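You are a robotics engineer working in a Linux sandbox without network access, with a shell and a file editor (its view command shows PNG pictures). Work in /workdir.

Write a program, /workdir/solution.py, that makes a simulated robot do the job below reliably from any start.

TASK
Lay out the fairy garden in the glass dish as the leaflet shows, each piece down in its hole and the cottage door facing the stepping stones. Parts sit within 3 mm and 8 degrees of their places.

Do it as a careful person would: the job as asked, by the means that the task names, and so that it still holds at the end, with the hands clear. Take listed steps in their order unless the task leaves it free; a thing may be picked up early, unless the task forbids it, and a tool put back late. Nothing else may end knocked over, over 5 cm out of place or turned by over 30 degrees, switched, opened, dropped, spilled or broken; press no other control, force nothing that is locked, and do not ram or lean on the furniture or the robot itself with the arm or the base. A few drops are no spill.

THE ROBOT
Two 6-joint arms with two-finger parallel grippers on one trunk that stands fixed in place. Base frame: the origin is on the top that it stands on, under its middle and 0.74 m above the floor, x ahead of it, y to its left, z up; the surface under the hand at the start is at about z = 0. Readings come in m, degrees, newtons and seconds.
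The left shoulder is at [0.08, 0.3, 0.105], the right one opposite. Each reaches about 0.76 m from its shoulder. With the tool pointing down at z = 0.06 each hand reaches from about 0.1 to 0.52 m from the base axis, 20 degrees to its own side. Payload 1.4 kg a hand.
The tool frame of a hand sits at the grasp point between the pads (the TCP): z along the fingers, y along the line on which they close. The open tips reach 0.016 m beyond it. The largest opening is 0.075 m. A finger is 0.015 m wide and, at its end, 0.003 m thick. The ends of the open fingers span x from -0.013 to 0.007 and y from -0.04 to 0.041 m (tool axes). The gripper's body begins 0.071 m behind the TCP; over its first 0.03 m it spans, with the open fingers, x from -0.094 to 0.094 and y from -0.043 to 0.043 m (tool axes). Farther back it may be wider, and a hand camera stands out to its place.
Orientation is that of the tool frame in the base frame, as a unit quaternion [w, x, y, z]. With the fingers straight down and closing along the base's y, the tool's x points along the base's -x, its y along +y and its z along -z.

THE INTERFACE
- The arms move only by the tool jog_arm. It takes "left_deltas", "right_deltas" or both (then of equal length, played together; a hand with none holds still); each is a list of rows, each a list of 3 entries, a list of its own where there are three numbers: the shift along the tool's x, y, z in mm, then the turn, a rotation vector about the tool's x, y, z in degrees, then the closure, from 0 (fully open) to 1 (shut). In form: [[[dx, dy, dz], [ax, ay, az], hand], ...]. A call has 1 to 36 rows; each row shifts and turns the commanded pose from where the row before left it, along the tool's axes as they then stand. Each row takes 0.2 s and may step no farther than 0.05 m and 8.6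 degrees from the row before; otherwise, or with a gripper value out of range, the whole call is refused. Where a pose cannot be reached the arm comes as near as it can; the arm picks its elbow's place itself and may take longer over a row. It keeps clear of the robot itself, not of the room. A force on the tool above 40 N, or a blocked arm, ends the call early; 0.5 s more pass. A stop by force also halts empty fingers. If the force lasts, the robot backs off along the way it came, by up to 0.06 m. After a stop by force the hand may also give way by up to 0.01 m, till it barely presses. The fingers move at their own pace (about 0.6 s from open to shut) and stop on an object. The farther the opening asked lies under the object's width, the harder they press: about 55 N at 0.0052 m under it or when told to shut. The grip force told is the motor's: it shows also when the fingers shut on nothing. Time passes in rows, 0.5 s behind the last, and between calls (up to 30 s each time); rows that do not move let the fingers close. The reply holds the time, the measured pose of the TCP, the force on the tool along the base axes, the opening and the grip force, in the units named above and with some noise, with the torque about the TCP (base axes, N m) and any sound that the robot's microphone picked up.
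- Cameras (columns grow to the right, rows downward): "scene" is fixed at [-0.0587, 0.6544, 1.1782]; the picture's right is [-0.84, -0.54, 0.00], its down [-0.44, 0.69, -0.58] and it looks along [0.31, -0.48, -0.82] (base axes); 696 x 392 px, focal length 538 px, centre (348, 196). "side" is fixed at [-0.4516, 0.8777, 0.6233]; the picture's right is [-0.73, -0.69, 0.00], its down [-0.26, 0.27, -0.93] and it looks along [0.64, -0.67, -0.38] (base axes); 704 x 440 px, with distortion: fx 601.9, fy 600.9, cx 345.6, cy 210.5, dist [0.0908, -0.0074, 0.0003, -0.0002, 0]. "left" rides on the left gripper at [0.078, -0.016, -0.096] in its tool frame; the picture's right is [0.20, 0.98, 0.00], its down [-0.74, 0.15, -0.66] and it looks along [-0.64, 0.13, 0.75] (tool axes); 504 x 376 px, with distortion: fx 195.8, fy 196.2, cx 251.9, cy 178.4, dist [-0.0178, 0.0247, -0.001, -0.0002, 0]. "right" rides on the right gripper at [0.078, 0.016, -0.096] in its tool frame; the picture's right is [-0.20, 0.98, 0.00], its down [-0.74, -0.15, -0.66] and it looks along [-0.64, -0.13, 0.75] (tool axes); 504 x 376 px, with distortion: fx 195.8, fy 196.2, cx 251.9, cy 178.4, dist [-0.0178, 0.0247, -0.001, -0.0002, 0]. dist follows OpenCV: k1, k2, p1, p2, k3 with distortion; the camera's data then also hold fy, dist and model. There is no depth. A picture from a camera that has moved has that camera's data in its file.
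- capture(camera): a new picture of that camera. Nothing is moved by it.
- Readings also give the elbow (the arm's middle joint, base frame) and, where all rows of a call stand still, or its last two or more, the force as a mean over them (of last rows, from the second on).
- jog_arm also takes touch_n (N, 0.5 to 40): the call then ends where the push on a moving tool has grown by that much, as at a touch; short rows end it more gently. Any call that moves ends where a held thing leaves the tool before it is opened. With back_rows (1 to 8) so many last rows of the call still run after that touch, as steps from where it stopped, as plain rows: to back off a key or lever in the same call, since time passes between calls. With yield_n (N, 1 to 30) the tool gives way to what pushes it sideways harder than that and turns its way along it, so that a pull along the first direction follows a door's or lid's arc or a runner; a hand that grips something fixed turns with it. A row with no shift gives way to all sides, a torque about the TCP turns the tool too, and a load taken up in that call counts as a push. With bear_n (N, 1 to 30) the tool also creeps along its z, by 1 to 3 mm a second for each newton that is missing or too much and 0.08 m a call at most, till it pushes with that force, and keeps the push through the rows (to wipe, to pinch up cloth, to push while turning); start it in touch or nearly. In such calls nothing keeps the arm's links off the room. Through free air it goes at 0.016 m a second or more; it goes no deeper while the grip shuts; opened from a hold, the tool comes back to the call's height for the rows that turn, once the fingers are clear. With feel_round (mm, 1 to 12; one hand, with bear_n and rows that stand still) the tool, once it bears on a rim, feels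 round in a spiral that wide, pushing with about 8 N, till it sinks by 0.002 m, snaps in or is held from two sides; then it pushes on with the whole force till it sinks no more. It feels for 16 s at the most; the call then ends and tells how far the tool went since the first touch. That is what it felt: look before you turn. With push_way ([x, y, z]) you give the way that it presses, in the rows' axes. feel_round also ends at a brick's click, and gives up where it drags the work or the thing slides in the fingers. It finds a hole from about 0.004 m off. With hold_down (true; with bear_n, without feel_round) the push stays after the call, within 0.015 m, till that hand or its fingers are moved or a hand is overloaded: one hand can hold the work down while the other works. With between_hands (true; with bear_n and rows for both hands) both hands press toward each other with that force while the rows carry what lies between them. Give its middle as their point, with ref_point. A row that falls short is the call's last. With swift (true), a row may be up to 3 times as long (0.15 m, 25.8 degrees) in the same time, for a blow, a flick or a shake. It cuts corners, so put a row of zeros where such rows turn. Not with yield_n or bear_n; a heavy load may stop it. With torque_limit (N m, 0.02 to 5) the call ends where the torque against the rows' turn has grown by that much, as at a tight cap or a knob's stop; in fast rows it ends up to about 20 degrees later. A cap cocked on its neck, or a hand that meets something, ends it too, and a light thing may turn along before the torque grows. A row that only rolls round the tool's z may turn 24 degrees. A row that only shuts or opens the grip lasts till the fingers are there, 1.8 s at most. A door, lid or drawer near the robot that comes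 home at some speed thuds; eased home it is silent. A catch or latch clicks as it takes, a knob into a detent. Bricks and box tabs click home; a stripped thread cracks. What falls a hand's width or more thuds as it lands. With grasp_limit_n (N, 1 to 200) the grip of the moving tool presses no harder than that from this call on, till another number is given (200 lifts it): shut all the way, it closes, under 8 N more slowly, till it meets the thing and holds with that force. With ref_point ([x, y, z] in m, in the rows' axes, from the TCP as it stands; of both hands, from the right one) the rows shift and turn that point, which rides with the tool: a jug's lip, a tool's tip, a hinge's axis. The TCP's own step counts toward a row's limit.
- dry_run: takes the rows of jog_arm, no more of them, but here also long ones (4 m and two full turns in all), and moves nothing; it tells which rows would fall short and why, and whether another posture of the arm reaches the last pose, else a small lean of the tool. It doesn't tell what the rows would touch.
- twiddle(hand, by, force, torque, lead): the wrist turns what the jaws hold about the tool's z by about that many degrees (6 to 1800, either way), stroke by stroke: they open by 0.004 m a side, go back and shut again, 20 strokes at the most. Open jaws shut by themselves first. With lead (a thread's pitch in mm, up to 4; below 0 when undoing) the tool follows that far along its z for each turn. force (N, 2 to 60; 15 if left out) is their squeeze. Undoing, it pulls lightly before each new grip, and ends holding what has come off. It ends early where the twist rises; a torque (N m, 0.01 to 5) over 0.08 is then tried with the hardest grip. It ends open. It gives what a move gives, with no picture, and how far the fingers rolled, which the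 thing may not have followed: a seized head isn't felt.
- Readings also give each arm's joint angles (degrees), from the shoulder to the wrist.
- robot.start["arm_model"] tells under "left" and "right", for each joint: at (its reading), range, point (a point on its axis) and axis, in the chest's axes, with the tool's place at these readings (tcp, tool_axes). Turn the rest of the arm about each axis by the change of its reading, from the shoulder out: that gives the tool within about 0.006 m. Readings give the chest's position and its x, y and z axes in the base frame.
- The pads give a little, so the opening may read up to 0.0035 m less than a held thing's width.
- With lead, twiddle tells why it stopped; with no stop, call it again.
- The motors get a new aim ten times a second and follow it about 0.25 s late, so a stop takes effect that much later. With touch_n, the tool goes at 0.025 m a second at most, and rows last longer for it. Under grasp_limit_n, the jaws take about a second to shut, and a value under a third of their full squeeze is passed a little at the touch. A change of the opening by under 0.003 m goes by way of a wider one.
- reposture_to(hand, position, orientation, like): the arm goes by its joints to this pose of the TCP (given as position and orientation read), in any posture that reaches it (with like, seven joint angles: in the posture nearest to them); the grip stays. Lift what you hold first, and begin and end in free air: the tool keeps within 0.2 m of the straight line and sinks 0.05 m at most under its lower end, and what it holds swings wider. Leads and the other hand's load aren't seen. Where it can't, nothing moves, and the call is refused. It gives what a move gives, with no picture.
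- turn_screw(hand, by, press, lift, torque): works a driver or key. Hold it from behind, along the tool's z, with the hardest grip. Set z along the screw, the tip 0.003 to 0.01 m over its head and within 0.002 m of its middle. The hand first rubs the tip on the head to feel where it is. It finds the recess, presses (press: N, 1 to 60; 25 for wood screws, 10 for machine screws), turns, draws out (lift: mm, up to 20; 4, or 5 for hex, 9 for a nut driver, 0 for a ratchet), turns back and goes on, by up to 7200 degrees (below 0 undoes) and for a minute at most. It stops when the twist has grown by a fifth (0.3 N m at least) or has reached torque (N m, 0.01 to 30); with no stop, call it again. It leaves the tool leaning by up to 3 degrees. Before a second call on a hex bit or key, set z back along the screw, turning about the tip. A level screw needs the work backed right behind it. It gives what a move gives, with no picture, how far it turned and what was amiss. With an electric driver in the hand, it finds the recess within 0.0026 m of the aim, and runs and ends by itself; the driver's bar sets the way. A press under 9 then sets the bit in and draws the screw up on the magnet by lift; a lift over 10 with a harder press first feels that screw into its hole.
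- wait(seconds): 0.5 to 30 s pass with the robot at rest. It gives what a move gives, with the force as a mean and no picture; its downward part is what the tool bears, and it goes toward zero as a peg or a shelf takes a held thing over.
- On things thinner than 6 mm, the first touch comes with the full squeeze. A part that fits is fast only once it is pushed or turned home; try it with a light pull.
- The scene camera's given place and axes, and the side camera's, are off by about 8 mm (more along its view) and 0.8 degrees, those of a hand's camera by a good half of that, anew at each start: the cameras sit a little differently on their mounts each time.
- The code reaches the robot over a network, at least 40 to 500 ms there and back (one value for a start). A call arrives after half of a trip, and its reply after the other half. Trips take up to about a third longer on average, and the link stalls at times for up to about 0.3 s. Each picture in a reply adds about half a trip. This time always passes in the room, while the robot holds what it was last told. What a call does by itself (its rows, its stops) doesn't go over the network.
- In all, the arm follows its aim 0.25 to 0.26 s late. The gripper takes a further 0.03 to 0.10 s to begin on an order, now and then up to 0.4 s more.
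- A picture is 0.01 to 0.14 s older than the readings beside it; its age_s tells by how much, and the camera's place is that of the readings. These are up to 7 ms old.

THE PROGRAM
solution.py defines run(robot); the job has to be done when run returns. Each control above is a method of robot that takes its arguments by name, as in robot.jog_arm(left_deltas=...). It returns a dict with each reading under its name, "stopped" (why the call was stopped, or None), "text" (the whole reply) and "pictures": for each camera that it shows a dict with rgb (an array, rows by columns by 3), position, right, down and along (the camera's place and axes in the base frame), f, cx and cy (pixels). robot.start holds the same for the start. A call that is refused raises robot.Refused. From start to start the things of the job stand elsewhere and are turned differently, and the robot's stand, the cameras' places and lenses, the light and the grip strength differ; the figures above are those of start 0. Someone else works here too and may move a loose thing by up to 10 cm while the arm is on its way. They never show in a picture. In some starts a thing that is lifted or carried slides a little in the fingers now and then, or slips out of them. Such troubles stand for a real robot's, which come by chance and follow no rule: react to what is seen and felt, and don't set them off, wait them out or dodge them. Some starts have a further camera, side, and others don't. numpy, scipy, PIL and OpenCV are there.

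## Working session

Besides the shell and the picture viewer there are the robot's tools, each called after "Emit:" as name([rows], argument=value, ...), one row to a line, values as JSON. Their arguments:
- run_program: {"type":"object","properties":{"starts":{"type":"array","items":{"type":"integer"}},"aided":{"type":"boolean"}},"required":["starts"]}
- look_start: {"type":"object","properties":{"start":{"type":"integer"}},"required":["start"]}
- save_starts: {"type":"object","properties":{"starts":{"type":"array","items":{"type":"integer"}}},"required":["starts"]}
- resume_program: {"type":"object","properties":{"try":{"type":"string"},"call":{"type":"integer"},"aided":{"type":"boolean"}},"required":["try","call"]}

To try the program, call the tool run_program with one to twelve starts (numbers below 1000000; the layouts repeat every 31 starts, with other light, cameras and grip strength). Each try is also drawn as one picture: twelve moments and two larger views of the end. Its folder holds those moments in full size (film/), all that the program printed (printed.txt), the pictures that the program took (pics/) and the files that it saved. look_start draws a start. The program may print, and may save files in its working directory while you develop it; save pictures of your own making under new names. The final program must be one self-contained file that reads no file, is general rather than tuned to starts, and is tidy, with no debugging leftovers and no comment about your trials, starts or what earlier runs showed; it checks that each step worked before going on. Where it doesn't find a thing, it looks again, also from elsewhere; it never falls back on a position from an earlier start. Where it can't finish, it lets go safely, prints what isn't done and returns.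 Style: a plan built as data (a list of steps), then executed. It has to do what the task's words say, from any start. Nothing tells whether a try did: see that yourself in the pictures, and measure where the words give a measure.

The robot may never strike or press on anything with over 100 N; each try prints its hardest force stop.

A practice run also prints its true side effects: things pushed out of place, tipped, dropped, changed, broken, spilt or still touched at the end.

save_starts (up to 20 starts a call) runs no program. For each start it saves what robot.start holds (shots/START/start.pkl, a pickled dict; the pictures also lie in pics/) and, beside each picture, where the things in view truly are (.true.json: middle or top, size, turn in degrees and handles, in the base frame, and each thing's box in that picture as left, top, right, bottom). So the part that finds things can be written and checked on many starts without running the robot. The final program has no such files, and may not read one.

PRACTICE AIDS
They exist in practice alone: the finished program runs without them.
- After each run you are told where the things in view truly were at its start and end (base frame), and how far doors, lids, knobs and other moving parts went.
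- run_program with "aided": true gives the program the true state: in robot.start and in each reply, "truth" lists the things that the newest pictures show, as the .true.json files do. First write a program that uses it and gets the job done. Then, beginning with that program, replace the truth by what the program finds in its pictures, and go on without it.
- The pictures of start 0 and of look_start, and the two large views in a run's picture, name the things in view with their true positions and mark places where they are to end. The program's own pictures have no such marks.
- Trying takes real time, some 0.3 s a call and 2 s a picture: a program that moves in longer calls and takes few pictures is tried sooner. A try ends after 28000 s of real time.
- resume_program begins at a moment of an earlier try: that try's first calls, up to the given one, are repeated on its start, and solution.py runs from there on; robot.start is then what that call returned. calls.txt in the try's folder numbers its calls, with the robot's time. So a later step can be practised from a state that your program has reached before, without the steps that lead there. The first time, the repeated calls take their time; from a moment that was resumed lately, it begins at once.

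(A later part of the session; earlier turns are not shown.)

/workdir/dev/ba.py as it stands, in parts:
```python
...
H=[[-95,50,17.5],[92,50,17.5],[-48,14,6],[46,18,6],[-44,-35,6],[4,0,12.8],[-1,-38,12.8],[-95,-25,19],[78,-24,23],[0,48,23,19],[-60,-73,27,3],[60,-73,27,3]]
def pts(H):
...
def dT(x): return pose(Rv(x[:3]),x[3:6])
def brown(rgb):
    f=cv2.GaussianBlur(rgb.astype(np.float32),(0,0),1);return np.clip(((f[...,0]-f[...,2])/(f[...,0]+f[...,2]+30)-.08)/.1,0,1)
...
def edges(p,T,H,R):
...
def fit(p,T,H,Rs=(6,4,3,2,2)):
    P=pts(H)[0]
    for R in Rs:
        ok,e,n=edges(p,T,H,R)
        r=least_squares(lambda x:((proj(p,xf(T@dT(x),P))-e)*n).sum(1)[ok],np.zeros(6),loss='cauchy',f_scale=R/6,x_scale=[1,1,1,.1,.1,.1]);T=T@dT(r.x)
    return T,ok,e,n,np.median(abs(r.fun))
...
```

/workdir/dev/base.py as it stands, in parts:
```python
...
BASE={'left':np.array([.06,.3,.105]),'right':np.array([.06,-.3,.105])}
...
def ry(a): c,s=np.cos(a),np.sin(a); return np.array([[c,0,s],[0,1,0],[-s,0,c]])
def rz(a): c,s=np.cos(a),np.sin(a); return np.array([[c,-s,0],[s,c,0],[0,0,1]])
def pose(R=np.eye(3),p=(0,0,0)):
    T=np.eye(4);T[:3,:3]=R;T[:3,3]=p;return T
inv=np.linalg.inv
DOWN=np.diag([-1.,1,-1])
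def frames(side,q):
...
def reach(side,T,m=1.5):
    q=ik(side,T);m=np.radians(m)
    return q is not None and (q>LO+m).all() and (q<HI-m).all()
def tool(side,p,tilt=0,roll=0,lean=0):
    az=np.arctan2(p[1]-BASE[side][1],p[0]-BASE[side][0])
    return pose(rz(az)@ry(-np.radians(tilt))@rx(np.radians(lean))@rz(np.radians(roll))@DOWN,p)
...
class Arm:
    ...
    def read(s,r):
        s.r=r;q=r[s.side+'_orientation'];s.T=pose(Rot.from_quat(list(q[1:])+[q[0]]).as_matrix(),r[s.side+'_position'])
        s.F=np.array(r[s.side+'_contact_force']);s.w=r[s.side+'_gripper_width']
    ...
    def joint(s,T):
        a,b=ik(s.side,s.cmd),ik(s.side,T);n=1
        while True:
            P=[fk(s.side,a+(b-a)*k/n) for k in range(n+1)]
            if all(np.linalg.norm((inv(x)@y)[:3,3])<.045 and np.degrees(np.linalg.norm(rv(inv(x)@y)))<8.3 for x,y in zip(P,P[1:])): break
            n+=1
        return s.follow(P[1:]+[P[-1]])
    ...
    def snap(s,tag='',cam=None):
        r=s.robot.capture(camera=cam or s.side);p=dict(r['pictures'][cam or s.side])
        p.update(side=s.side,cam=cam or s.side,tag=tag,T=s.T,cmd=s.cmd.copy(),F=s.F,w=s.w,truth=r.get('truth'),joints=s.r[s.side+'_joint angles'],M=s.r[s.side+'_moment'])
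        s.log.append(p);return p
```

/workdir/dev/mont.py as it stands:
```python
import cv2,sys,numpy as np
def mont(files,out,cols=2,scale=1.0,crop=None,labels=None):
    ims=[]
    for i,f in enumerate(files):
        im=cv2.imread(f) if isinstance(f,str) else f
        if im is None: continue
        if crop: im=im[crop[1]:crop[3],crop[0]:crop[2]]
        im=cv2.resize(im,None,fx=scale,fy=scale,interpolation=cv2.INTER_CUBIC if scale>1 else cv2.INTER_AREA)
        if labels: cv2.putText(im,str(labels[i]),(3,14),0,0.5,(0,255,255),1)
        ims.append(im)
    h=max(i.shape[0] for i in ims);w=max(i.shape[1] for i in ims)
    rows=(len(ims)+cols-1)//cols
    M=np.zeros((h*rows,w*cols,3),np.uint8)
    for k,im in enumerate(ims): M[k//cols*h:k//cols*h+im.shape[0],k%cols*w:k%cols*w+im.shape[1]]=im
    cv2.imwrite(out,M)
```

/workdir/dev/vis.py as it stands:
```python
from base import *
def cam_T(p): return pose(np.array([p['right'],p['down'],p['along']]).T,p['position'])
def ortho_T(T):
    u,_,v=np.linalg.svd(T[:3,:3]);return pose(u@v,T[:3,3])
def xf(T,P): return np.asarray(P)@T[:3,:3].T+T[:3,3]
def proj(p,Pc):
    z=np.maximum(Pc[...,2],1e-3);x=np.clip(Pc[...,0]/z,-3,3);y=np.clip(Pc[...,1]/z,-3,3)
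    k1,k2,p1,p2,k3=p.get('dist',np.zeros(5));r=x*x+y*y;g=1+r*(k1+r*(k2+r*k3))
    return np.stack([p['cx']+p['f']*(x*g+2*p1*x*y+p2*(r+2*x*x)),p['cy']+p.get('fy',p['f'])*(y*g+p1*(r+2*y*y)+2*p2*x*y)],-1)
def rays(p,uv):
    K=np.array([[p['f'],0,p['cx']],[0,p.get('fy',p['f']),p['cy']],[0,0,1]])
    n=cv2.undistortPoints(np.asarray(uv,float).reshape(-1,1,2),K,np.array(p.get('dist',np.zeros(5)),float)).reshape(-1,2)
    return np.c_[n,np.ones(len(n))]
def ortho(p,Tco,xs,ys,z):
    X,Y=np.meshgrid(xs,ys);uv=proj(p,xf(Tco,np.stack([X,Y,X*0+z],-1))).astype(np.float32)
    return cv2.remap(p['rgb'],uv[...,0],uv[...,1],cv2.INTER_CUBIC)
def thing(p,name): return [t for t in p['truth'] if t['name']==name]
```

```bash
cd /workdir; cat > dev/ba2.py <<'E'
from ba import *
import ba
V=pickle.load(open('/workdir/tmp/V.pkl','rb'));H=ba.H
def unpack(v):
    o=[];k=0
    for h in ba.H: o.append(v[k:k+len(h)]);k+=len(h)
    return o
v=np.r_[np.concatenate(H),0].astype(float)
for it in range(8):
    P=pts(unpack(v))[0];dP=[pts(unpack(v+1e-3*e))[0] for e in np.eye(len(v))[:-1]]
    A=np.zeros((len(v),)*2);b=np.zeros(len(v));rs=[]
    for p in V:
        T,ok,e,n,m=fit(p,p['Tcd'],unpack(v),(2,) if it<4 else (1.5,));p.update(Tcd=T,fit=(ok,e,n),m=m)
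        f=lambda T,P:((proj(p,xf(T,P))-e)*n).sum(1)[ok]+v[-1]
        r=f(T,P);w=1/np.sqrt(1+(r/.25)**2);rs.append(r)
        J=np.array([(f(T,Q)-r)/1e-3 for Q in dP]+[r*0+1]).T*w[:,None];K=np.array([(f(T@dT(1e-6*x),P)-r)/1e-6 for x in np.eye(6)]).T*w[:,None]
        p['info']=K.T@K
        Q=np.linalg.qr(K)[0];J-=Q@(Q.T@J);A+=J.T@J;b+=J.T@(r*w)
    G=np.zeros((4,len(v)));G[0,0]=G[1,3]=G[2,1]=G[3,4]=1;A+=1e7*G.T@G;b+=1e7*G.T@(G@v-[-94,94,51,51])
    v-=np.linalg.solve(A,b);print(np.median(abs(np.concatenate(rs))),v[-1])
for h in unpack(v): print(h.round(2))
pickle.dump(V,open('/workdir/tmp/V.pkl','wb'));pickle.dump(unpack(v),open('/workdir/tmp/H.pkl','wb'))
xs=np.arange(-.15,.15,.00025);ys=np.arange(.105,-.105,-.00025)
O=np.median([ortho(p,p['Tcd'],xs,ys,0) for p in V if '33' in p['run']],0).astype(np.uint8)
cv2.imwrite('/workdir/tmp/a.png',O[...,::-1])
b=brown(O)
for a,c in((b[500:540,:].mean(0),xs),(b[:,800:900].mean(1),ys)): k=np.where(a>.5)[0];print(c[k[0]],c[k[-1]])
E
cd dev; time python3 ba2.py
```

```text
0.29439698519072965 -0.12204288922238671
0.14551692629197482 -0.15643781974324275
0.1275688881706448 -0.16994923415261579
0.12459679664665305 -0.1787560731279037
0.12771450070391271 -0.18289774869513112
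0.12876811394324789 -0.1852729147530913
0.1294487937047325 -0.1866115430127727
0.12969483470415713 -0.18728384095664205
[-94.    51.    18.11]
[94.   51.   18.12]
[-47.6   13.42   6.  ]
[47.42 17.41  6.03]
[-45.52 -36.09   6.04]
[ 4.   -0.52 13.34]
[ -2.97 -40.1   13.27]
[-95.01 -26.18  19.2 ]
[ 77.2  -25.23  23.22]
[ 0.12 48.76 22.95 18.82]
[-61.19 -74.51  26.72   3.07]
[ 57.32 -74.54  26.56   3.03]
-0.12774999999999997 0.12575000000000028
0.08449999999999998 -0.08625000000000017
real	0m13.904s
user	0m23.880s
sys	0m0.642s
```

View /workdir/tmp/a.png

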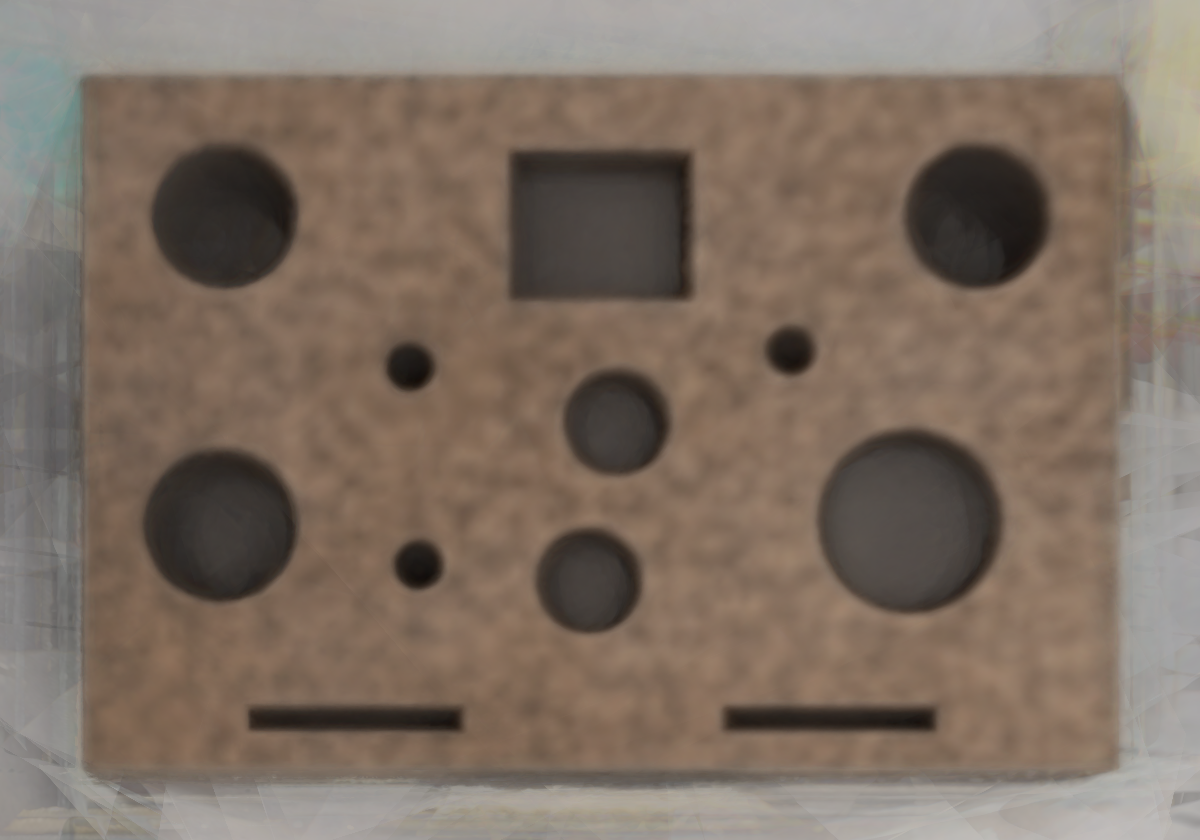

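```bash
cd /workdir; cat > dev/ba3.py <<'E'
from ba import *
V=pickle.load(open('/workdir/tmp/V.pkl','rb'))
H=[[-95,52,18.3],[95,52,18.3],[-48,14,6.1],[48,18,6.1],[-46,-36,6.1],[4,0,13.35],[-3,-40,13.35],[-96,-26,19.35],[78,-25,23.35],[0,50,23.1,19.1],[-62,-75,27,3.05],[58,-75,27,3.05]]
P=pts(H)[0]
for p in V:
    T=p['Tcd'].copy();T[:3,3]*=95/94
    for R in (3,2,1.5):
        ok,e,n=edges(p,T,H,R)
        r=least_squares(lambda x:((proj(p,xf(T@dT(x),P))-e)*n).sum(1)[ok]+x[6],np.zeros(7),loss='cauchy',f_scale=R/6,x_scale=[1,1,1,.1,.1,.1,100]);T=T@dT(r.x)
    p['Tcd']=T
for h in('left','right'):
    M=np.mean([inv(p['T'])@cam_T(p) for p in V if p['side']==h],0);print(h,np.round(ortho_T(M),5).tolist())
    for p in V:
        if p['side']==h: p['MT']=ortho_T(M);p['q']=ik(h,ortho_T(cam_T(p))@inv(p['MT']));p['qc']=ik(h,p['cmd']);del p['rgb']
pickle.dump(V,open('/workdir/tmp/V2.pkl','wb'))
E
cat > dev/kc.py <<'E'
from ba import *
V=pickle.load(open('/workdir/tmp/V2.pkl','rb'))
AX=[2,1,1,1,0,2]
def grav(h,q):
    F=frames(h,q);ms=[(1,1.3,(0,0,.13)),(2,1.0,(-.05,0,.12)),(3,.45,(-.04,0,.06)),(4,.4,(0,0,.01)),(5,.7,(.015,0,.08))]
    t=np.zeros(6)
    for j in range(6):
        for k,m,c in ms:
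            if k>=j: t[j]+=np.cross(xf(F[k],c)-F[j][:3,3],[0,0,-9.8*m])@F[j][:3,AX[j]]
    return t
for p in V: p['g']=grav(p['side'],p['q'])
blocks={'off':(6,.03),'mr':(3,.008),'mt':(3,.004),'dish':(6,None),'comp':(6,.01),'sgn':(6,.01),'fr':(6,.5),'gain':(6,.02),'base':(2,.01)}
def run(W,use,show=False):
    sig=np.concatenate([np.full(blocks[b][0],blocks[b][1]) if b!='dish' else [1e-5,1e-5,.005,.0004,.0004,.003] for b in use])
    def un(x):
        d={b:np.zeros(blocks[b][0]) for b in blocks};k=0
        for b in use: d[b]=(x*sig)[k:k+blocks[b][0]];k+=blocks[b][0]
        return d
    def res(x):
        d=un(x);o=[]
        for p in W:
            q=p['q']+d['off']+d['comp']*p['g']+d['sgn']*np.tanh(p['g']/.05)+d['fr']*(p['q']-p['qc'])+d['gain']*(p['q']-[0,.4,1.3,1.2,0,0])
            C=fk(p['side'],q)@p['MT']@dT(np.r_[d['mr'],d['mt']]);M=p['D']@dT(d['dish']+np.r_[d['base'],0,0,0,0])@inv(p['Tcd'])
            E=inv(C@inv(p['MT']))@M@inv(p['MT']);o.append(np.r_[np.degrees(rv(E)),E[:3,3]*1000])
        return np.array(o)
    r=least_squares(lambda x:np.r_[(res(x)/[.2,.2,.2,.5,.5,.5]).ravel(),x],np.zeros(len(sig)),loss='soft_l1',f_scale=2)
    print('  ',use[4:],np.sqrt((res(r.x)**2).mean(0)).round(2))
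    if show: print({b:(un(r.x)[b]*(57.3 if b in('off','mr','comp','sgn') else 1000)).round(1).tolist() for b in use});print('   raw',res(r.x*0).mean(0).round(1),res(r.x*0).std(0).round(1))
for rn in sorted({p['run'] for p in V}):
  for h in('left','right'):
    W=[p for p in V if p['run']==rn and p['side']==h];print(rn,h,len(W))
    b=['off','mr','mt','dish']
    run(W,b,True)
    for e in(['comp'],['sgn'],['fr'],['gain'],['comp','sgn','fr']): run(W,b+e)
E
cd dev; python3 ba3.py; time python3 kc.py
```

```text
left [[0.2022, -0.73864, -0.64306, 0.07807], [0.97934, 0.15254, 0.13272, -0.01592], [6e-05, -0.65661, 0.75423, -0.09661], [0.0, 0.0, 0.0, 1.0]]
right [[-0.20361, -0.73843, -0.64286, 0.07801], [0.97905, -0.15328, -0.13403, 0.0165], [0.00044, -0.65668, 0.75417, -0.09674], [0.0, 0.0, 0.0, 1.0]]
runs/004_start16 left 17
   [] [0.21 0.21 0.18 1.26 1.13 0.92]
{'off': [0.4, 0.4, 0.1, 2.0, -1.4, 1.4], 'mr': [-0.2, -0.0, 0.1], 'mt': [0.9, 2.4, -7.7], 'dish': [-0.0, -0.0, 4.9, -4.2, -3.5, -0.8]}
   raw [-0.7  1.7  1.2  6.   5.2 -5.8] [1.8 1.2 0.4 4.1 3.8 1.6]
   ['comp'] [0.2  0.22 0.17 1.1  1.21 0.88]
   ['sgn'] [0.2  0.2  0.14 1.26 1.13 0.91]
   ['fr'] [0.21 0.21 0.11 1.17 0.96 0.82]
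   ['gain'] [0.23 0.22 0.21 1.13 1.12 0.94]
   ['comp', 'sgn', 'fr'] [0.22 0.22 0.11 0.94 1.04 0.8 ]
runs/004_start16 right 15
   [] [0.21 0.24 0.12 1.28 1.25 1.54]
{'off': [-1.0, 0.8, 0.6, 4.6, 1.0, -4.3], 'mr': [0.0, 0.1, -0.1], 'mt': [-2.8, -3.4, -0.6], 'dish': [-0.0, 0.0, -8.2, 5.9, -11.3, -0.5]}
   raw [  0.6   3.   -3.8   7.2 -12.3   7. ] [ 4.7  2.3  0.9 11.3 10.4  3.9]
   ['comp'] [0.25 0.23 0.11 1.07 0.91 1.52]
   ['sgn'] [0.23 0.24 0.09 1.14 1.17 1.58]
   ['fr'] [0.21 0.26 0.07 1.27 1.19 1.55]
   ['gain'] [0.34 0.27 0.12 1.13 1.15 1.6 ]
   ['comp', 'sgn', 'fr'] [0.27 0.19 0.07 0.99 0.97 1.57]
runs/004_start2 left 18
   [] [0.18 0.15 0.15 0.64 0.69 0.79]
{'off': [-2.0, -0.3, 0.4, -1.9, -3.0, -2.7], 'mr': [0.2, -0.1, -0.2], 'mt': [-4.7, 5.6, -7.3], 'dish': [-0.0, -0.0, -26.2, 2.4, 0.8, 0.9]}
   raw [-1.6 -0.8 -2.2 -2.6 -8.3 -7.5] [1.4 2.3 0.5 3.1 3.4 3. ]
   ['comp'] [0.13 0.13 0.15 0.76 0.67 0.67]
   ['sgn'] [0.18 0.15 0.13 0.64 0.7  0.79]
   ['fr'] [0.15 0.12 0.11 0.65 0.6  0.79]
   ['gain'] [0.15 0.12 0.14 0.71 0.64 0.77]
   ['comp', 'sgn', 'fr'] [0.12 0.11 0.12 0.79 0.59 0.68]
runs/004_start2 right 18
   [] [0.15 0.18 0.16 0.75 0.55 0.47]
{'off': [1.3, -0.1, 0.2, -0.9, 1.9, -1.7], 'mr': [-0.2, 0.1, -0.0], 'mt': [-1.3, 1.8, -4.9], 'dish': [-0.0, 0.0, 19.8, 0.1, 0.1, 0.3]}
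   raw [ 1.  -0.4 -1.9  0.3 -1.4 -4.6] [1.  1.5 0.2 2.5 2.8 1.7]
   ['comp'] [0.14 0.16 0.16 0.76 0.5  0.41]
   ['sgn'] [0.16 0.17 0.16 0.73 0.53 0.47]
   ['fr'] [0.11 0.16 0.11 0.49 0.38 0.37]
   ['gain'] [0.13 0.16 0.13 0.68 0.52 0.43]
   ['comp', 'sgn', 'fr'] [0.11 0.15 0.11 0.48 0.32 0.32]
runs/004_start33 left 18
   [] [0.18 0.14 0.16 0.65 0.7  0.86]
{'off': [-1.9, -0.2, 0.2, -1.6, -3.0, -2.1], 'mr': [-0.3, 0.2, -0.1], 'mt': [2.4, 2.2, -2.6], 'dish': [-0.0, -0.0, -24.8, 2.8, 0.9, 1.2]}
   raw [-2.  -1.1 -1.7 -1.5  0.8 -2.8] [1.3 2.3 0.4 2.3 2.7 2.8]
   ['comp'] [0.15 0.12 0.16 0.75 0.67 0.77]
   ['sgn'] [0.18 0.14 0.15 0.66 0.69 0.87]
   ['fr'] [0.14 0.1  0.11 0.63 0.58 0.84]
   ['gain'] [0.15 0.11 0.16 0.71 0.6  0.86]
   ['comp', 'sgn', 'fr'] [0.12 0.1  0.12 0.75 0.6  0.77]
runs/004_start33 right 18
   [] [0.14 0.16 0.14 0.66 0.57 0.54]
{'off': [1.4, -0.3, 0.1, -0.8, 1.8, -1.4], 'mr': [-0.4, 0.4, 0.1], 'mt': [4.7, 2.0, -6.8], 'dish': [-0.0, 0.0, 22.3, -0.1, 0.4, 0.7]}
   raw [ 0.7 -0.8 -1.7  0.   6.3 -7. ] [1.  1.4 0.2 3.3 2.9 1.8]
   ['comp'] [0.14 0.16 0.13 0.65 0.53 0.48]
   ['sgn'] [0.15 0.16 0.13 0.64 0.56 0.54]
   ['fr'] [0.11 0.15 0.09 0.4  0.48 0.51]
   ['gain'] [0.13 0.16 0.12 0.58 0.53 0.47]
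   ['comp', 'sgn', 'fr'] [0.1  0.15 0.09 0.44 0.45 0.47]
real	0m31.101s
user	0m30.873s
sys	0m0.062s
```

```bash
cd /workdir/dev; python3 - <<'E'
s=open('kc.py').read()
s=s.replace("'base':(2,.01)}","'base':(2,.01),'poff':(6,.03),'link':(12,.003),'bt':(3,.01),'scale':(1,.01)}")
s=s.replace("C=fk(p['side'],q)@p['MT']@dT(np.r_[d['mr'],d['mt']]);M=p['D']@dT(d['dish']+np.r_[d['base'],0,0,0,0])@inv(p['Tcd'])",
"F=frames(p['side'],q);C=F[-1].copy();C[:3,3]=fk(p['side'],q+d['poff'])[:3,3]+d['bt']+sum(F[k+1][:3,:3]@d['link'][3*k:3*k+3] for k in range(4));C=C@p['MT']@dT(np.r_[d['mr'],d['mt']]);X=inv(p['Tcd']);X[:3,3]*=1+d['scale'];M=p['D']@dT(d['dish']+np.r_[d['base'],0,0,0,0])@X")
s=s.replace("('off','mr','comp','sgn')","('off','mr','comp','sgn','poff')")
s=s[:s.index("    run(W,b,True)")]+"""    for e in(['fr','bt'],['fr','poff'],['fr','link'],['fr','bt','poff','link','scale','base','comp']): run(W,b+e,len(e)==2 and e[1]!='link' and 'start2' not in rn)
"""
s=s.replace(";print('   raw',res(r.x*0).mean(0).round(1),res(r.x*0).std(0).round(1))","")
open('kc2.py','w').write(s)
E
time python3 kc2.py
```

```text
runs/004_start16 left 17
   ['fr', 'bt'] [0.19 0.2  0.11 0.98 0.89 0.77]
{'off': [0.0, 0.2, 0.2, 2.2, -1.5, 1.3], 'mr': [-0.3, -0.0, 0.1], 'mt': [0.8, 4.5, -10.2], 'dish': [-0.0, -0.0, 0.2, -0.0, -0.0, 0.2], 'fr': [377.8, 216.0, 250.1, 62.1, 143.9, 200.6], 'bt': [6.6, -4.7, -2.7]}
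   ['fr', 'poff'] [0.18 0.2  0.11 1.   0.92 0.96]
{'off': [0.5, 0.7, 0.6, 1.3, -1.6, 1.3], 'mr': [-0.3, -0.1, 0.0], 'mt': [1.3, 2.6, -8.1], 'dish': [-0.0, -0.0, 7.5, -2.0, -3.1, 0.4], 'fr': [462.3, 202.1, 172.1, 72.2, 143.8, 215.3], 'poff': [0.1, -0.4, -0.5, 0.2, 1.0, 0.0]}
   ['fr', 'link'] [0.19 0.2  0.11 0.76 1.14 0.85]
   ['fr', 'bt', 'poff', 'link', 'scale', 'base', 'comp'] [0.09 0.12 0.09 0.37 0.41 0.28]
runs/004_start16 right 15
   ['fr', 'bt'] [0.22 0.28 0.08 0.89 1.1  1.51]
{'off': [-0.3, 0.4, 0.6, 5.1, 1.0, -4.1], 'mr': [-0.1, 0.1, -0.1], 'mt': [-2.7, -0.7, -4.2], 'dish': [-0.0, 0.0, -0.5, 0.0, -0.0, 0.5], 'fr': [150.9, 9.6, -91.7, -74.9, -148.2, 159.9], 'bt': [17.1, 5.6, -5.4]}
   ['fr', 'poff'] [0.19 0.25 0.06 0.86 1.   1.79]
{'off': [-1.7, 1.2, 1.4, 3.5, 1.0, -4.9], 'mr': [0.1, 0.1, -0.0], 'mt': [-1.9, -4.0, 0.1], 'dish': [-0.0, 0.0, -9.7, 3.4, -12.0, 0.0], 'fr': [160.8, 10.0, 104.8, 84.2, -109.2, 162.4], 'poff': [0.4, -0.8, -0.6, 0.6, -1.5, -1.0]}
   ['fr', 'link'] [0.2  0.24 0.06 1.29 0.81 1.01]
   ['fr', 'bt', 'poff', 'link', 'scale', 'base', 'comp'] [0.07 0.11 0.08 0.36 0.39 0.17]
runs/004_start2 left 18
   ['fr', 'bt'] [0.16 0.13 0.1  0.6  0.63 0.66]
   ['fr', 'poff'] [0.15 0.12 0.11 0.71 0.54 0.79]
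   ['fr', 'link'] [0.15 0.12 0.11 0.75 0.49 0.69]
   ['fr', 'bt', 'poff', 'link', 'scale', 'base', 'comp'] [0.12 0.08 0.1  0.25 0.39 0.22]
runs/004_start2 right 18
   ['fr', 'bt'] [0.11 0.16 0.11 0.5  0.38 0.37]
   ['fr', 'poff'] [0.12 0.14 0.11 0.47 0.36 0.35]
   ['fr', 'link'] [0.12 0.15 0.11 0.44 0.29 0.32]
   ['fr', 'bt', 'poff', 'link', 'scale', 'base', 'comp'] [0.09 0.11 0.1  0.37 0.31 0.2 ]
runs/004_start33 left 18
   ['fr', 'bt'] [0.14 0.11 0.09 0.59 0.57 0.74]
{'off': [-0.6, 0.1, -0.3, -1.4, -3.0, -2.1], 'mr': [-0.2, 0.2, -0.1], 'mt': [2.5, 1.3, -1.3], 'dish': [-0.0, -0.0, -0.5, 0.0, 0.0, 0.1], 'fr': [364.4, -7.8, 16.7, 137.1, 165.4, 166.7], 'bt': [-9.9, -0.7, -0.9]}
   ['fr', 'poff'] [0.12 0.12 0.12 0.68 0.55 0.87]
{'off': [-1.9, -0.4, -0.5, -0.8, -3.1, -2.2], 'mr': [-0.2, 0.2, -0.1], 'mt': [2.6, 2.1, -1.9], 'dish': [-0.0, -0.0, -20.2, 1.2, 0.7, 0.4], 'fr': [181.5, -108.9, 5.0, 79.6, 243.4, 99.5], 'poff': [0.2, 0.5, 0.3, 0.1, 0.6, 0.2]}
   ['fr', 'link'] [0.13 0.11 0.12 0.75 0.45 0.82]
   ['fr', 'bt', 'poff', 'link', 'scale', 'base', 'comp'] [0.09 0.09 0.08 0.16 0.25 0.25]
runs/004_start33 right 18
   ['fr', 'bt'] [0.11 0.15 0.1  0.42 0.46 0.48]
{'off': [0.1, -0.2, -0.0, -0.8, 1.7, -1.4], 'mr': [-0.4, 0.4, 0.1], 'mt': [4.5, 2.2, -6.8], 'dish': [-0.0, 0.0, 0.7, 0.0, 0.0, 0.1], 'fr': [422.7, 47.4, 100.0, 112.4, 174.2, 110.2], 'bt': [-7.4, 4.3, -1.1]}
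   ['fr', 'poff'] [0.11 0.15 0.09 0.4  0.47 0.46]
{'off': [1.3, -0.2, -0.3, -0.5, 1.7, -1.5], 'mr': [-0.3, 0.4, 0.1], 'mt': [3.9, 2.7, -7.3], 'dish': [-0.0, 0.0, 22.6, 0.1, 0.1, 0.5], 'fr': [358.7, 48.8, 84.0, 89.7, 174.2, 108.9], 'poff': [0.1, 0.3, 0.3, -0.0, -0.0, 0.8]}
   ['fr', 'link'] [0.12 0.14 0.08 0.37 0.36 0.48]
   ['fr', 'bt', 'poff', 'link', 'scale', 'base', 'comp'] [0.07 0.12 0.06 0.35 0.28 0.23]
real	0m39.667s
user	0m45.799s
sys	0m0.099s
```

```bash
cd /workdir/dev; python3 - <<'E'
s=open('kc2.py').read()
s=s[:s.index("    for e in(['fr','bt']")]+"""    if 'start2' in rn: continue
    for e in(['fr','bt','scale'],['fr','bt','link'],['fr','bt','poff'],['fr','bt','comp'],['fr','bt','base'],['fr','bt','base','comp','scale']): run(W,b+e,len(e)==5)
"""
open('kc3.py','w').write(s)
E
time python3 kc3.py
```

```text
runs/004_start16 left 17
   ['fr', 'bt', 'scale'] [0.19 0.2  0.11 0.86 0.94 0.74]
   ['fr', 'bt', 'link'] [0.19 0.2  0.1  0.73 0.75 0.8 ]
   ['fr', 'bt', 'poff'] [0.17 0.2  0.11 0.89 0.74 0.77]
   ['fr', 'bt', 'comp'] [0.19 0.19 0.11 0.79 0.96 0.71]
   ['fr', 'bt', 'base'] [0.13 0.14 0.09 0.51 0.49 0.42]
   ['fr', 'bt', 'base', 'comp', 'scale'] [0.11 0.12 0.1  0.39 0.44 0.26]
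{'off': [0.1, 0.2, -0.1, 2.1, -0.4, 0.9], 'mr': [-0.2, -0.0, 0.0], 'mt': [1.4, 2.7, -7.9], 'dish': [-0.0, -0.0, 0.6, -0.0, -0.0, -0.2], 'fr': [234.8, 95.9, 60.2, 23.6, 128.2, 147.1], 'bt': [11.3, -2.3, 2.6], 'base': [-24.0, -6.6], 'comp': [0.0, 0.1, 0.1, 0.5, 0.4, 0.1], 'scale': [0.3]}
runs/004_start16 right 15
   ['fr', 'bt', 'scale'] [0.21 0.27 0.08 0.89 1.08 1.53]
   ['fr', 'bt', 'link'] [0.2  0.24 0.09 0.51 0.62 0.81]
   ['fr', 'bt', 'poff'] [0.19 0.23 0.07 0.62 0.84 1.37]
   ['fr', 'bt', 'comp'] [0.14 0.22 0.08 0.77 0.96 1.5 ]
   ['fr', 'bt', 'base'] [0.13 0.12 0.1  0.35 0.46 0.28]
   ['fr', 'bt', 'base', 'comp', 'scale'] [0.08 0.1  0.1  0.37 0.39 0.26]
{'off': [-0.3, 0.3, 0.1, 4.8, -0.3, -3.8], 'mr': [0.1, 0.1, -0.1], 'mt': [-2.8, -1.4, -2.6], 'dish': [-0.0, 0.0, -0.8, 0.0, -0.0, 0.1], 'fr': [347.5, 105.4, 41.6, 36.1, 38.6, 33.2], 'bt': [22.6, 1.9, -1.1], 'base': [-24.4, 10.3], 'comp': [-0.0, 0.0, 0.2, 0.3, 0.2, -0.1], 'scale': [-0.4]}
runs/004_start2 left 18
runs/004_start2 right 18
runs/004_start33 left 18
   ['fr', 'bt', 'scale'] [0.14 0.11 0.09 0.57 0.61 0.71]
   ['fr', 'bt', 'link'] [0.13 0.11 0.09 0.51 0.49 0.66]
   ['fr', 'bt', 'poff'] [0.13 0.11 0.1  0.55 0.52 0.73]
   ['fr', 'bt', 'comp'] [0.12 0.09 0.09 0.58 0.61 0.7 ]
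   ['fr', 'bt', 'base'] [0.11 0.12 0.08 0.26 0.33 0.4 ]
   ['fr', 'bt', 'base', 'comp', 'scale'] [0.09 0.09 0.08 0.24 0.3  0.37]
{'off': [-0.7, 0.1, -1.0, -1.6, -2.4, -2.5], 'mr': [-0.2, 0.2, -0.1], 'mt': [3.0, 0.3, 0.1], 'dish': [-0.0, -0.0, -0.1, 0.0, 0.0, -0.3], 'fr': [376.4, 5.2, 10.1, 33.7, 217.2, 41.0], 'bt': [-6.5, 1.3, 3.5], 'base': [-16.1, -0.8], 'comp': [0.0, 0.0, 0.2, 0.1, 0.5, 0.2], 'scale': [0.7]}
runs/004_start33 right 18
   ['fr', 'bt', 'scale'] [0.11 0.15 0.1  0.42 0.47 0.48]
   ['fr', 'bt', 'link'] [0.12 0.14 0.09 0.38 0.35 0.46]
   ['fr', 'bt', 'poff'] [0.11 0.15 0.09 0.42 0.46 0.45]
   ['fr', 'bt', 'comp'] [0.1  0.15 0.09 0.44 0.44 0.47]
   ['fr', 'bt', 'base'] [0.1  0.12 0.06 0.37 0.34 0.37]
   ['fr', 'bt', 'base', 'comp', 'scale'] [0.08 0.12 0.06 0.35 0.31 0.34]
{'off': [0.1, -0.2, 0.2, -1.0, 1.3, -1.3], 'mr': [-0.3, 0.4, 0.1], 'mt': [4.4, 2.0, -7.0], 'dish': [-0.0, 0.0, 0.5, 0.0, 0.0, -0.1], 'fr': [349.7, 58.2, 21.0, 44.6, 160.4, 103.3], 'bt': [-5.7, 3.1, 1.1], 'base': [-8.0, 3.5], 'comp': [-0.0, 0.0, -0.0, 0.1, 0.1, -0.0], 'scale': [3.2]}
real	0m32.007s
user	0m31.675s
sys	0m0.074s
```

```bash
cd /workdir; cat > solution.py <<'E'
import sys; sys.path.insert(0,'/workdir/dev')
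from base import *
def run(robot):
    rng=np.random.default_rng(1);log=[]
    sys.stdout=open('out.txt','w')
    A={h:Arm(robot,h) for h in ('left','right')}
    for h,a in A.items():
        a.log=log
        a.joint(tool(h,BASE[h]+[.2,0,.13],25))
    th=a.snap('scene','scene')['truth']
    th+=[t for t in robot.start['truth'] if t['centre'] not in [u['centre'] for u in th]]
    dish=np.array([t for t in th if t['name']=='planting dish'][0]['centre'])
    for h,a in A.items():
        n=0
        while n<8:
            p=dish+[rng.uniform(-.16,.06),rng.uniform(-.2,.2),0];p[2]=rng.uniform(.10,.18)
            T=tool(h,p,rng.uniform(0,30),rng.uniform(-110,110),rng.uniform(-15,15))
            if not reach(h,T,3): continue
            c=T@[.078,0,-.096,1];d=T[:3,:3].T@(dish-c[:3])
            if abs(np.degrees(np.arctan2(-d[0],d[2]))-28)>12 or abs(d[1]/d[2])>.4: continue
            if (T@[-.1,0,-.07,1])[0]>.47: continue
            a.joint(T);a.snap('dish');n+=1
        seen=set()
        for t in sorted(th,key=lambda t:abs(np.hypot(*(t['centre']-BASE[h])[:2])-.27)):
            c=np.array(t['centre']);r=np.hypot(*(c-BASE[h])[:2])
            if t['name'] in seen or t['name'] in('planting dish','ornament holder','glass tube') or not .11<r<.4 or (c[1]>0)!=(h=='left') or c[0]>.42: continue
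            seen.add(t['name'])
            for roll in (-105,-40,25,100):
                p=np.r_[c[:2],max(t['foot_top_z'][1]+.035,.09)]
                T=tool(h,p,4,roll)@pose(p=(.012,0,0))
                if not reach(h,T): continue
                U=T.copy();U[2,3]=.13
                if roll==-105 and reach(h,U): a.joint(U)
                a.joint(T);a.snap(t['name'])['thing']=t
            U=tool(h,np.r_[c[:2],.14],8,60);a.joint(U)
        a.joint(tool(h,BASE[h]+[.2,0,.13],25))
    # the grippers, seen by each other
    l,r=A['left'],A['right']
    for roll,tilt in ((0,20),(90,20),(-90,20),(0,85),(90,85)):
        r.joint(tool('right',[.25,-.13,.2],tilt,roll) if tilt<50 else tool('right',[.33,-.07,.3],tilt,roll))
        if roll==0 and tilt==20: l.joint(pose(rz(-np.pi/2)@ry(-np.radians(75))@DOWN,[.25,.0,.31]))
        l.snap('grip')['other']=r.T;r.snap('grip')['other']=l.T
    pickle.dump(log,open('log.pkl','wb'))
E
```

```text
(no output)
```

Emit:
run_program(starts=[33,7,5], aided=true)

```text
start 33: the program ran to its end; ended at 197 s after 134 calls; force stops 0; side effects: none; picture: runs/005_start33/film.png
truly, at the start (base frame, m): planting dish middle [0.275, -0.015, 0.028], turned -83.0 degrees; stepping stone middle [0.559, 0.302, 0.008], turned -120.0 degrees; stepping stone middle [0.435, -0.044, 0.008], turned 176.0 degrees; toy pond middle [0.359, 0.191, 0.008], turned 169.0 degrees; moss plug middle [0.259, 0.303, 0.018], turned 130.0 degrees; toy cottage middle [0.193, -0.45, 0.021], turned 100.0 degrees; button fern middle [0.286, 0.369, 0.041], turned 177.0 degrees; button fern middle [0.411, 0.296, 0.041], turned 151.0 degrees; red toadstool middle [0.574, -0.326, 0.023], turned -133.0 degrees; red toadstool middle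 [0.468, -0.458, 0.023], turned -177.0 degrees; yellow toadstool middle [0.217, -0.314, 0.023], turned -165.0 degrees; picket fence middle [0.405, -0.33, 0.03], turned 0.0 degrees; picket fence middle [0.405, -0.365, 0.03], turned 0.0 degrees; cottage roof middle [0.079, -0.091, 0.021], turned 100.0 degrees; chimney pot middle [0.282, -0.304, 0.01], turned 131.0 degrees; ornament holder middle [0.405, -0.28, 0.01], turned -90.0 degrees
truly, at the end (base frame, m): planting dish middle [0.275, -0.015, 0.028], turned -83.0 degrees; stepping stone middle [0.559, 0.302, 0.008], turned -120.0 degrees; stepping stone middle [0.435, -0.044, 0.008], turned 176.0 degrees; toy pond middle [0.359, 0.191, 0.008], turned 169.0 degrees; moss plug middle [0.259, 0.303, 0.018], turned 130.0 degrees; toy cottage middle [0.193, -0.45, 0.021], turned 100.0 degrees; button fern middle [0.286, 0.369, 0.041], turned 177.0 degrees; button fern middle [0.411, 0.296, 0.041], turned 151.0 degrees; red toadstool middle [0.574, -0.326, 0.023], turned -133.0 degrees; red toadstool middle [0.468, -0.458, 0.023], turned -177.0 degrees; yellow toadstool middle [0.217, -0.314, 0.023], turned -165.0 degrees; picket fence middle [0.405, -0.33, 0.03], turned 0.0 degrees; picket fence middle [0.405, -0.365, 0.03], turned 0.0 degrees; cottage roof middle [0.001, -0.093, 0.021], turned 102.0 degrees; chimney pot middle [0.282, -0.304, 0.01], turned 131.0 degrees; fairy garden leaflet middle [0.595, 0.009, 0.133], turned -89.0 degrees

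start 7: the program ran to its end; ended at 184 s after 134 calls; force stops 0; side effects: none; picture: runs/005_start7/film.png
truly, at the start (base frame, m): planting dish middle [0.256, -0.056, 0.028], turned 153.0 degrees; stepping stone middle [0.258, 0.124, 0.008], turned 174.0 degrees; stepping stone middle [0.434, 0.124, 0.008], turned 10.0 degrees; toy pond middle [0.275, 0.187, 0.008], turned 5.0 degrees; moss plug middle [0.215, 0.28, 0.018], turned -8.0 degrees; toy cottage middle [0.182, -0.338, 0.021], turned -146.0 degrees; button fern middle [0.535, 0.259, 0.041], turned 171.0 degrees; button fern middle [0.371, 0.135, 0.041], turned -142.0 degrees; red toadstool middle [0.458, -0.203, 0.023], turned 71.0 degrees; red toadstool middle [0.486, -0.296, 0.023], turned -86.0 degrees; yellow toadstool middle [0.287, -0.509, 0.023], turned 85.0 degrees; picket fence middle [0.378, -0.374, 0.03], turned 5.0 degrees; picket fence middle [0.381, -0.409, 0.03], turned 5.0 degrees; cottage roof middle [0.53, -0.373, 0.021], turned 100.0 degrees; chimney pot middle [0.2, -0.229, 0.01], turned 64.0 degrees; ornament holder middle [0.373, -0.324, 0.01], turned -85.0 degrees
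truly, at the end (base frame, m): planting dish middle [0.256, -0.056, 0.028], turned 153.0 degrees; stepping stone middle [0.258, 0.124, 0.008], turned 174.0 degrees; stepping stone middle [0.434, 0.124, 0.008], turned 10.0 degrees; toy pond middle [0.275, 0.187, 0.008], turned 5.0 degrees; moss plug middle [0.215, 0.28, 0.018], turned -8.0 degrees; toy cottage middle [0.182, -0.338, 0.021], turned -146.0 degrees; button fern middle [0.535, 0.259, 0.041], turned 171.0 degrees; button fern middle [0.371, 0.135, 0.041], turned -142.0 degrees; red toadstool middle [0.458, -0.203, 0.023], turned 71.0 degrees; red toadstool middle [0.486, -0.296, 0.023], turned -86.0 degrees; yellow toadstool middle [0.253, -0.478, 0.01], turned 59.0 degrees; picket fence middle [0.378, -0.374, 0.03], turned 5.0 degrees; picket fence middle [0.381, -0.409, 0.03], turned 5.0 degrees; cottage roof middle [0.53, -0.373, 0.021], turned 100.0 degrees; chimney pot middle [0.2, -0.229, 0.01], turned 64.0 degrees; glass tube middle [0.395, -0.547, 0.066], turned -90.0 degrees

start 5: the program ran to its end; ended at 216 s after 134 calls; force stops 0; side effects: none; picture: runs/005_start5/film.png
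truly, at the start (base frame, m): planting dish middle [0.255, 0.1, 0.028], turned -90.0 degrees; stepping stone middle [0.148, 0.336, 0.008], turned -147.0 degrees; stepping stone middle [0.255, 0.44, 0.008], turned -58.0 degrees; toy pond middle [0.406, 0.207, 0.008], turned 178.0 degrees; moss plug middle [0.156, 0.453, 0.018], turned 169.0 degrees; toy cottage middle [0.115, 0.158, 0.021], turned 71.0 degrees; button fern middle [0.396, 0.112, 0.041], turned -63.0 degrees; button fern middle [0.347, 0.406, 0.041], turned -38.0 degrees; red toadstool middle [0.172, -0.124, 0.023], turned -51.0 degrees; red toadstool middle [0.186, -0.227, 0.023], turned 180.0 degrees; yellow toadstool middle [0.408, 0.04, 0.023], turned 110.0 degrees; picket fence middle [0.282, -0.227, 0.03], turned -30.0 degrees; picket fence middle [0.264, -0.257, 0.03], turned -30.0 degrees; cottage roof middle [0.033, -0.12, 0.021], turned -130.0 degrees; chimney pot middle [0.108, -0.37, 0.01], turned 49.0 degrees; glass tube middle [0.345, -0.397, 0.066], turned -90.0 degrees
truly, at the end (base frame, m): planting dish middle [0.255, 0.1, 0.028], turned -90.0 degrees; stepping stone middle [0.148, 0.336, 0.008], turned -147.0 degrees; stepping stone middle [0.255, 0.44, 0.008], turned -58.0 degrees; toy pond middle [0.406, 0.207, 0.008], turned 178.0 degrees; moss plug middle [0.156, 0.453, 0.018], turned 169.0 degrees; toy cottage middle [0.115, 0.158, 0.021], turned 71.0 degrees; button fern middle [0.396, 0.112, 0.041], turned -63.0 degrees; button fern middle [0.347, 0.406, 0.041], turned -38.0 degrees; red toadstool middle [0.172, -0.124, 0.023], turned -51.0 degrees; red toadstool middle [0.186, -0.227, 0.023], turned 180.0 degrees; yellow toadstool middle [0.408, 0.04, 0.023], turned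 110.0 degrees; picket fence middle [0.282, -0.227, 0.03], turned -30.0 degrees; picket fence middle [0.264, -0.257, 0.03], turned -30.0 degrees; cottage roof middle [0.033, -0.12, 0.021], turned -130.0 degrees; chimney pot middle [0.108, -0.37, 0.01], turned 49.0 degrees; ornament holder middle [0.307, -0.184, 0.01], turned -120.0 degrees
```

```bash
cd /workdir; cat > dev/cu.py <<'E'
import sys;sys.path.insert(0,'/workdir/dev')
from mont import *
from vis import *
def crops(run,names,h=50):
    o=[];lab=[]
    for i,p in enumerate(pickle.load(open(f'/workdir/runs/{run}/log.pkl','rb'))):
        if p['tag'] in names:
            u=proj(p,xf(inv(cam_T(p)),p['thing']['centre']))
            o.append(cv2.getRectSubPix(p['rgb'],(2*h+1,2*h+1),tuple(np.round(u)))[::-1,::-1,::-1].copy());lab.append(f'{run[9:]}:{i}')
    return o,lab
if __name__=='__main__':
    a,b=crops('005_start33',['toy pond','moss plug','button fern']);c,d=crops('005_start5',['stepping stone'])
    mont(a+c,'/workdir/tmp/a.png',4,3.4,labels=b+d)
    a,b=crops('005_start7',['toy cottage','chimney pot','picket fence']);c,d=crops('005_start5',['red toadstool','cottage roof'])
    mont(a+c,'/workdir/tmp/b.png',4,3.4,labels=b+d)
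E
python3 dev/cu.py
```

```text
(no output)
```

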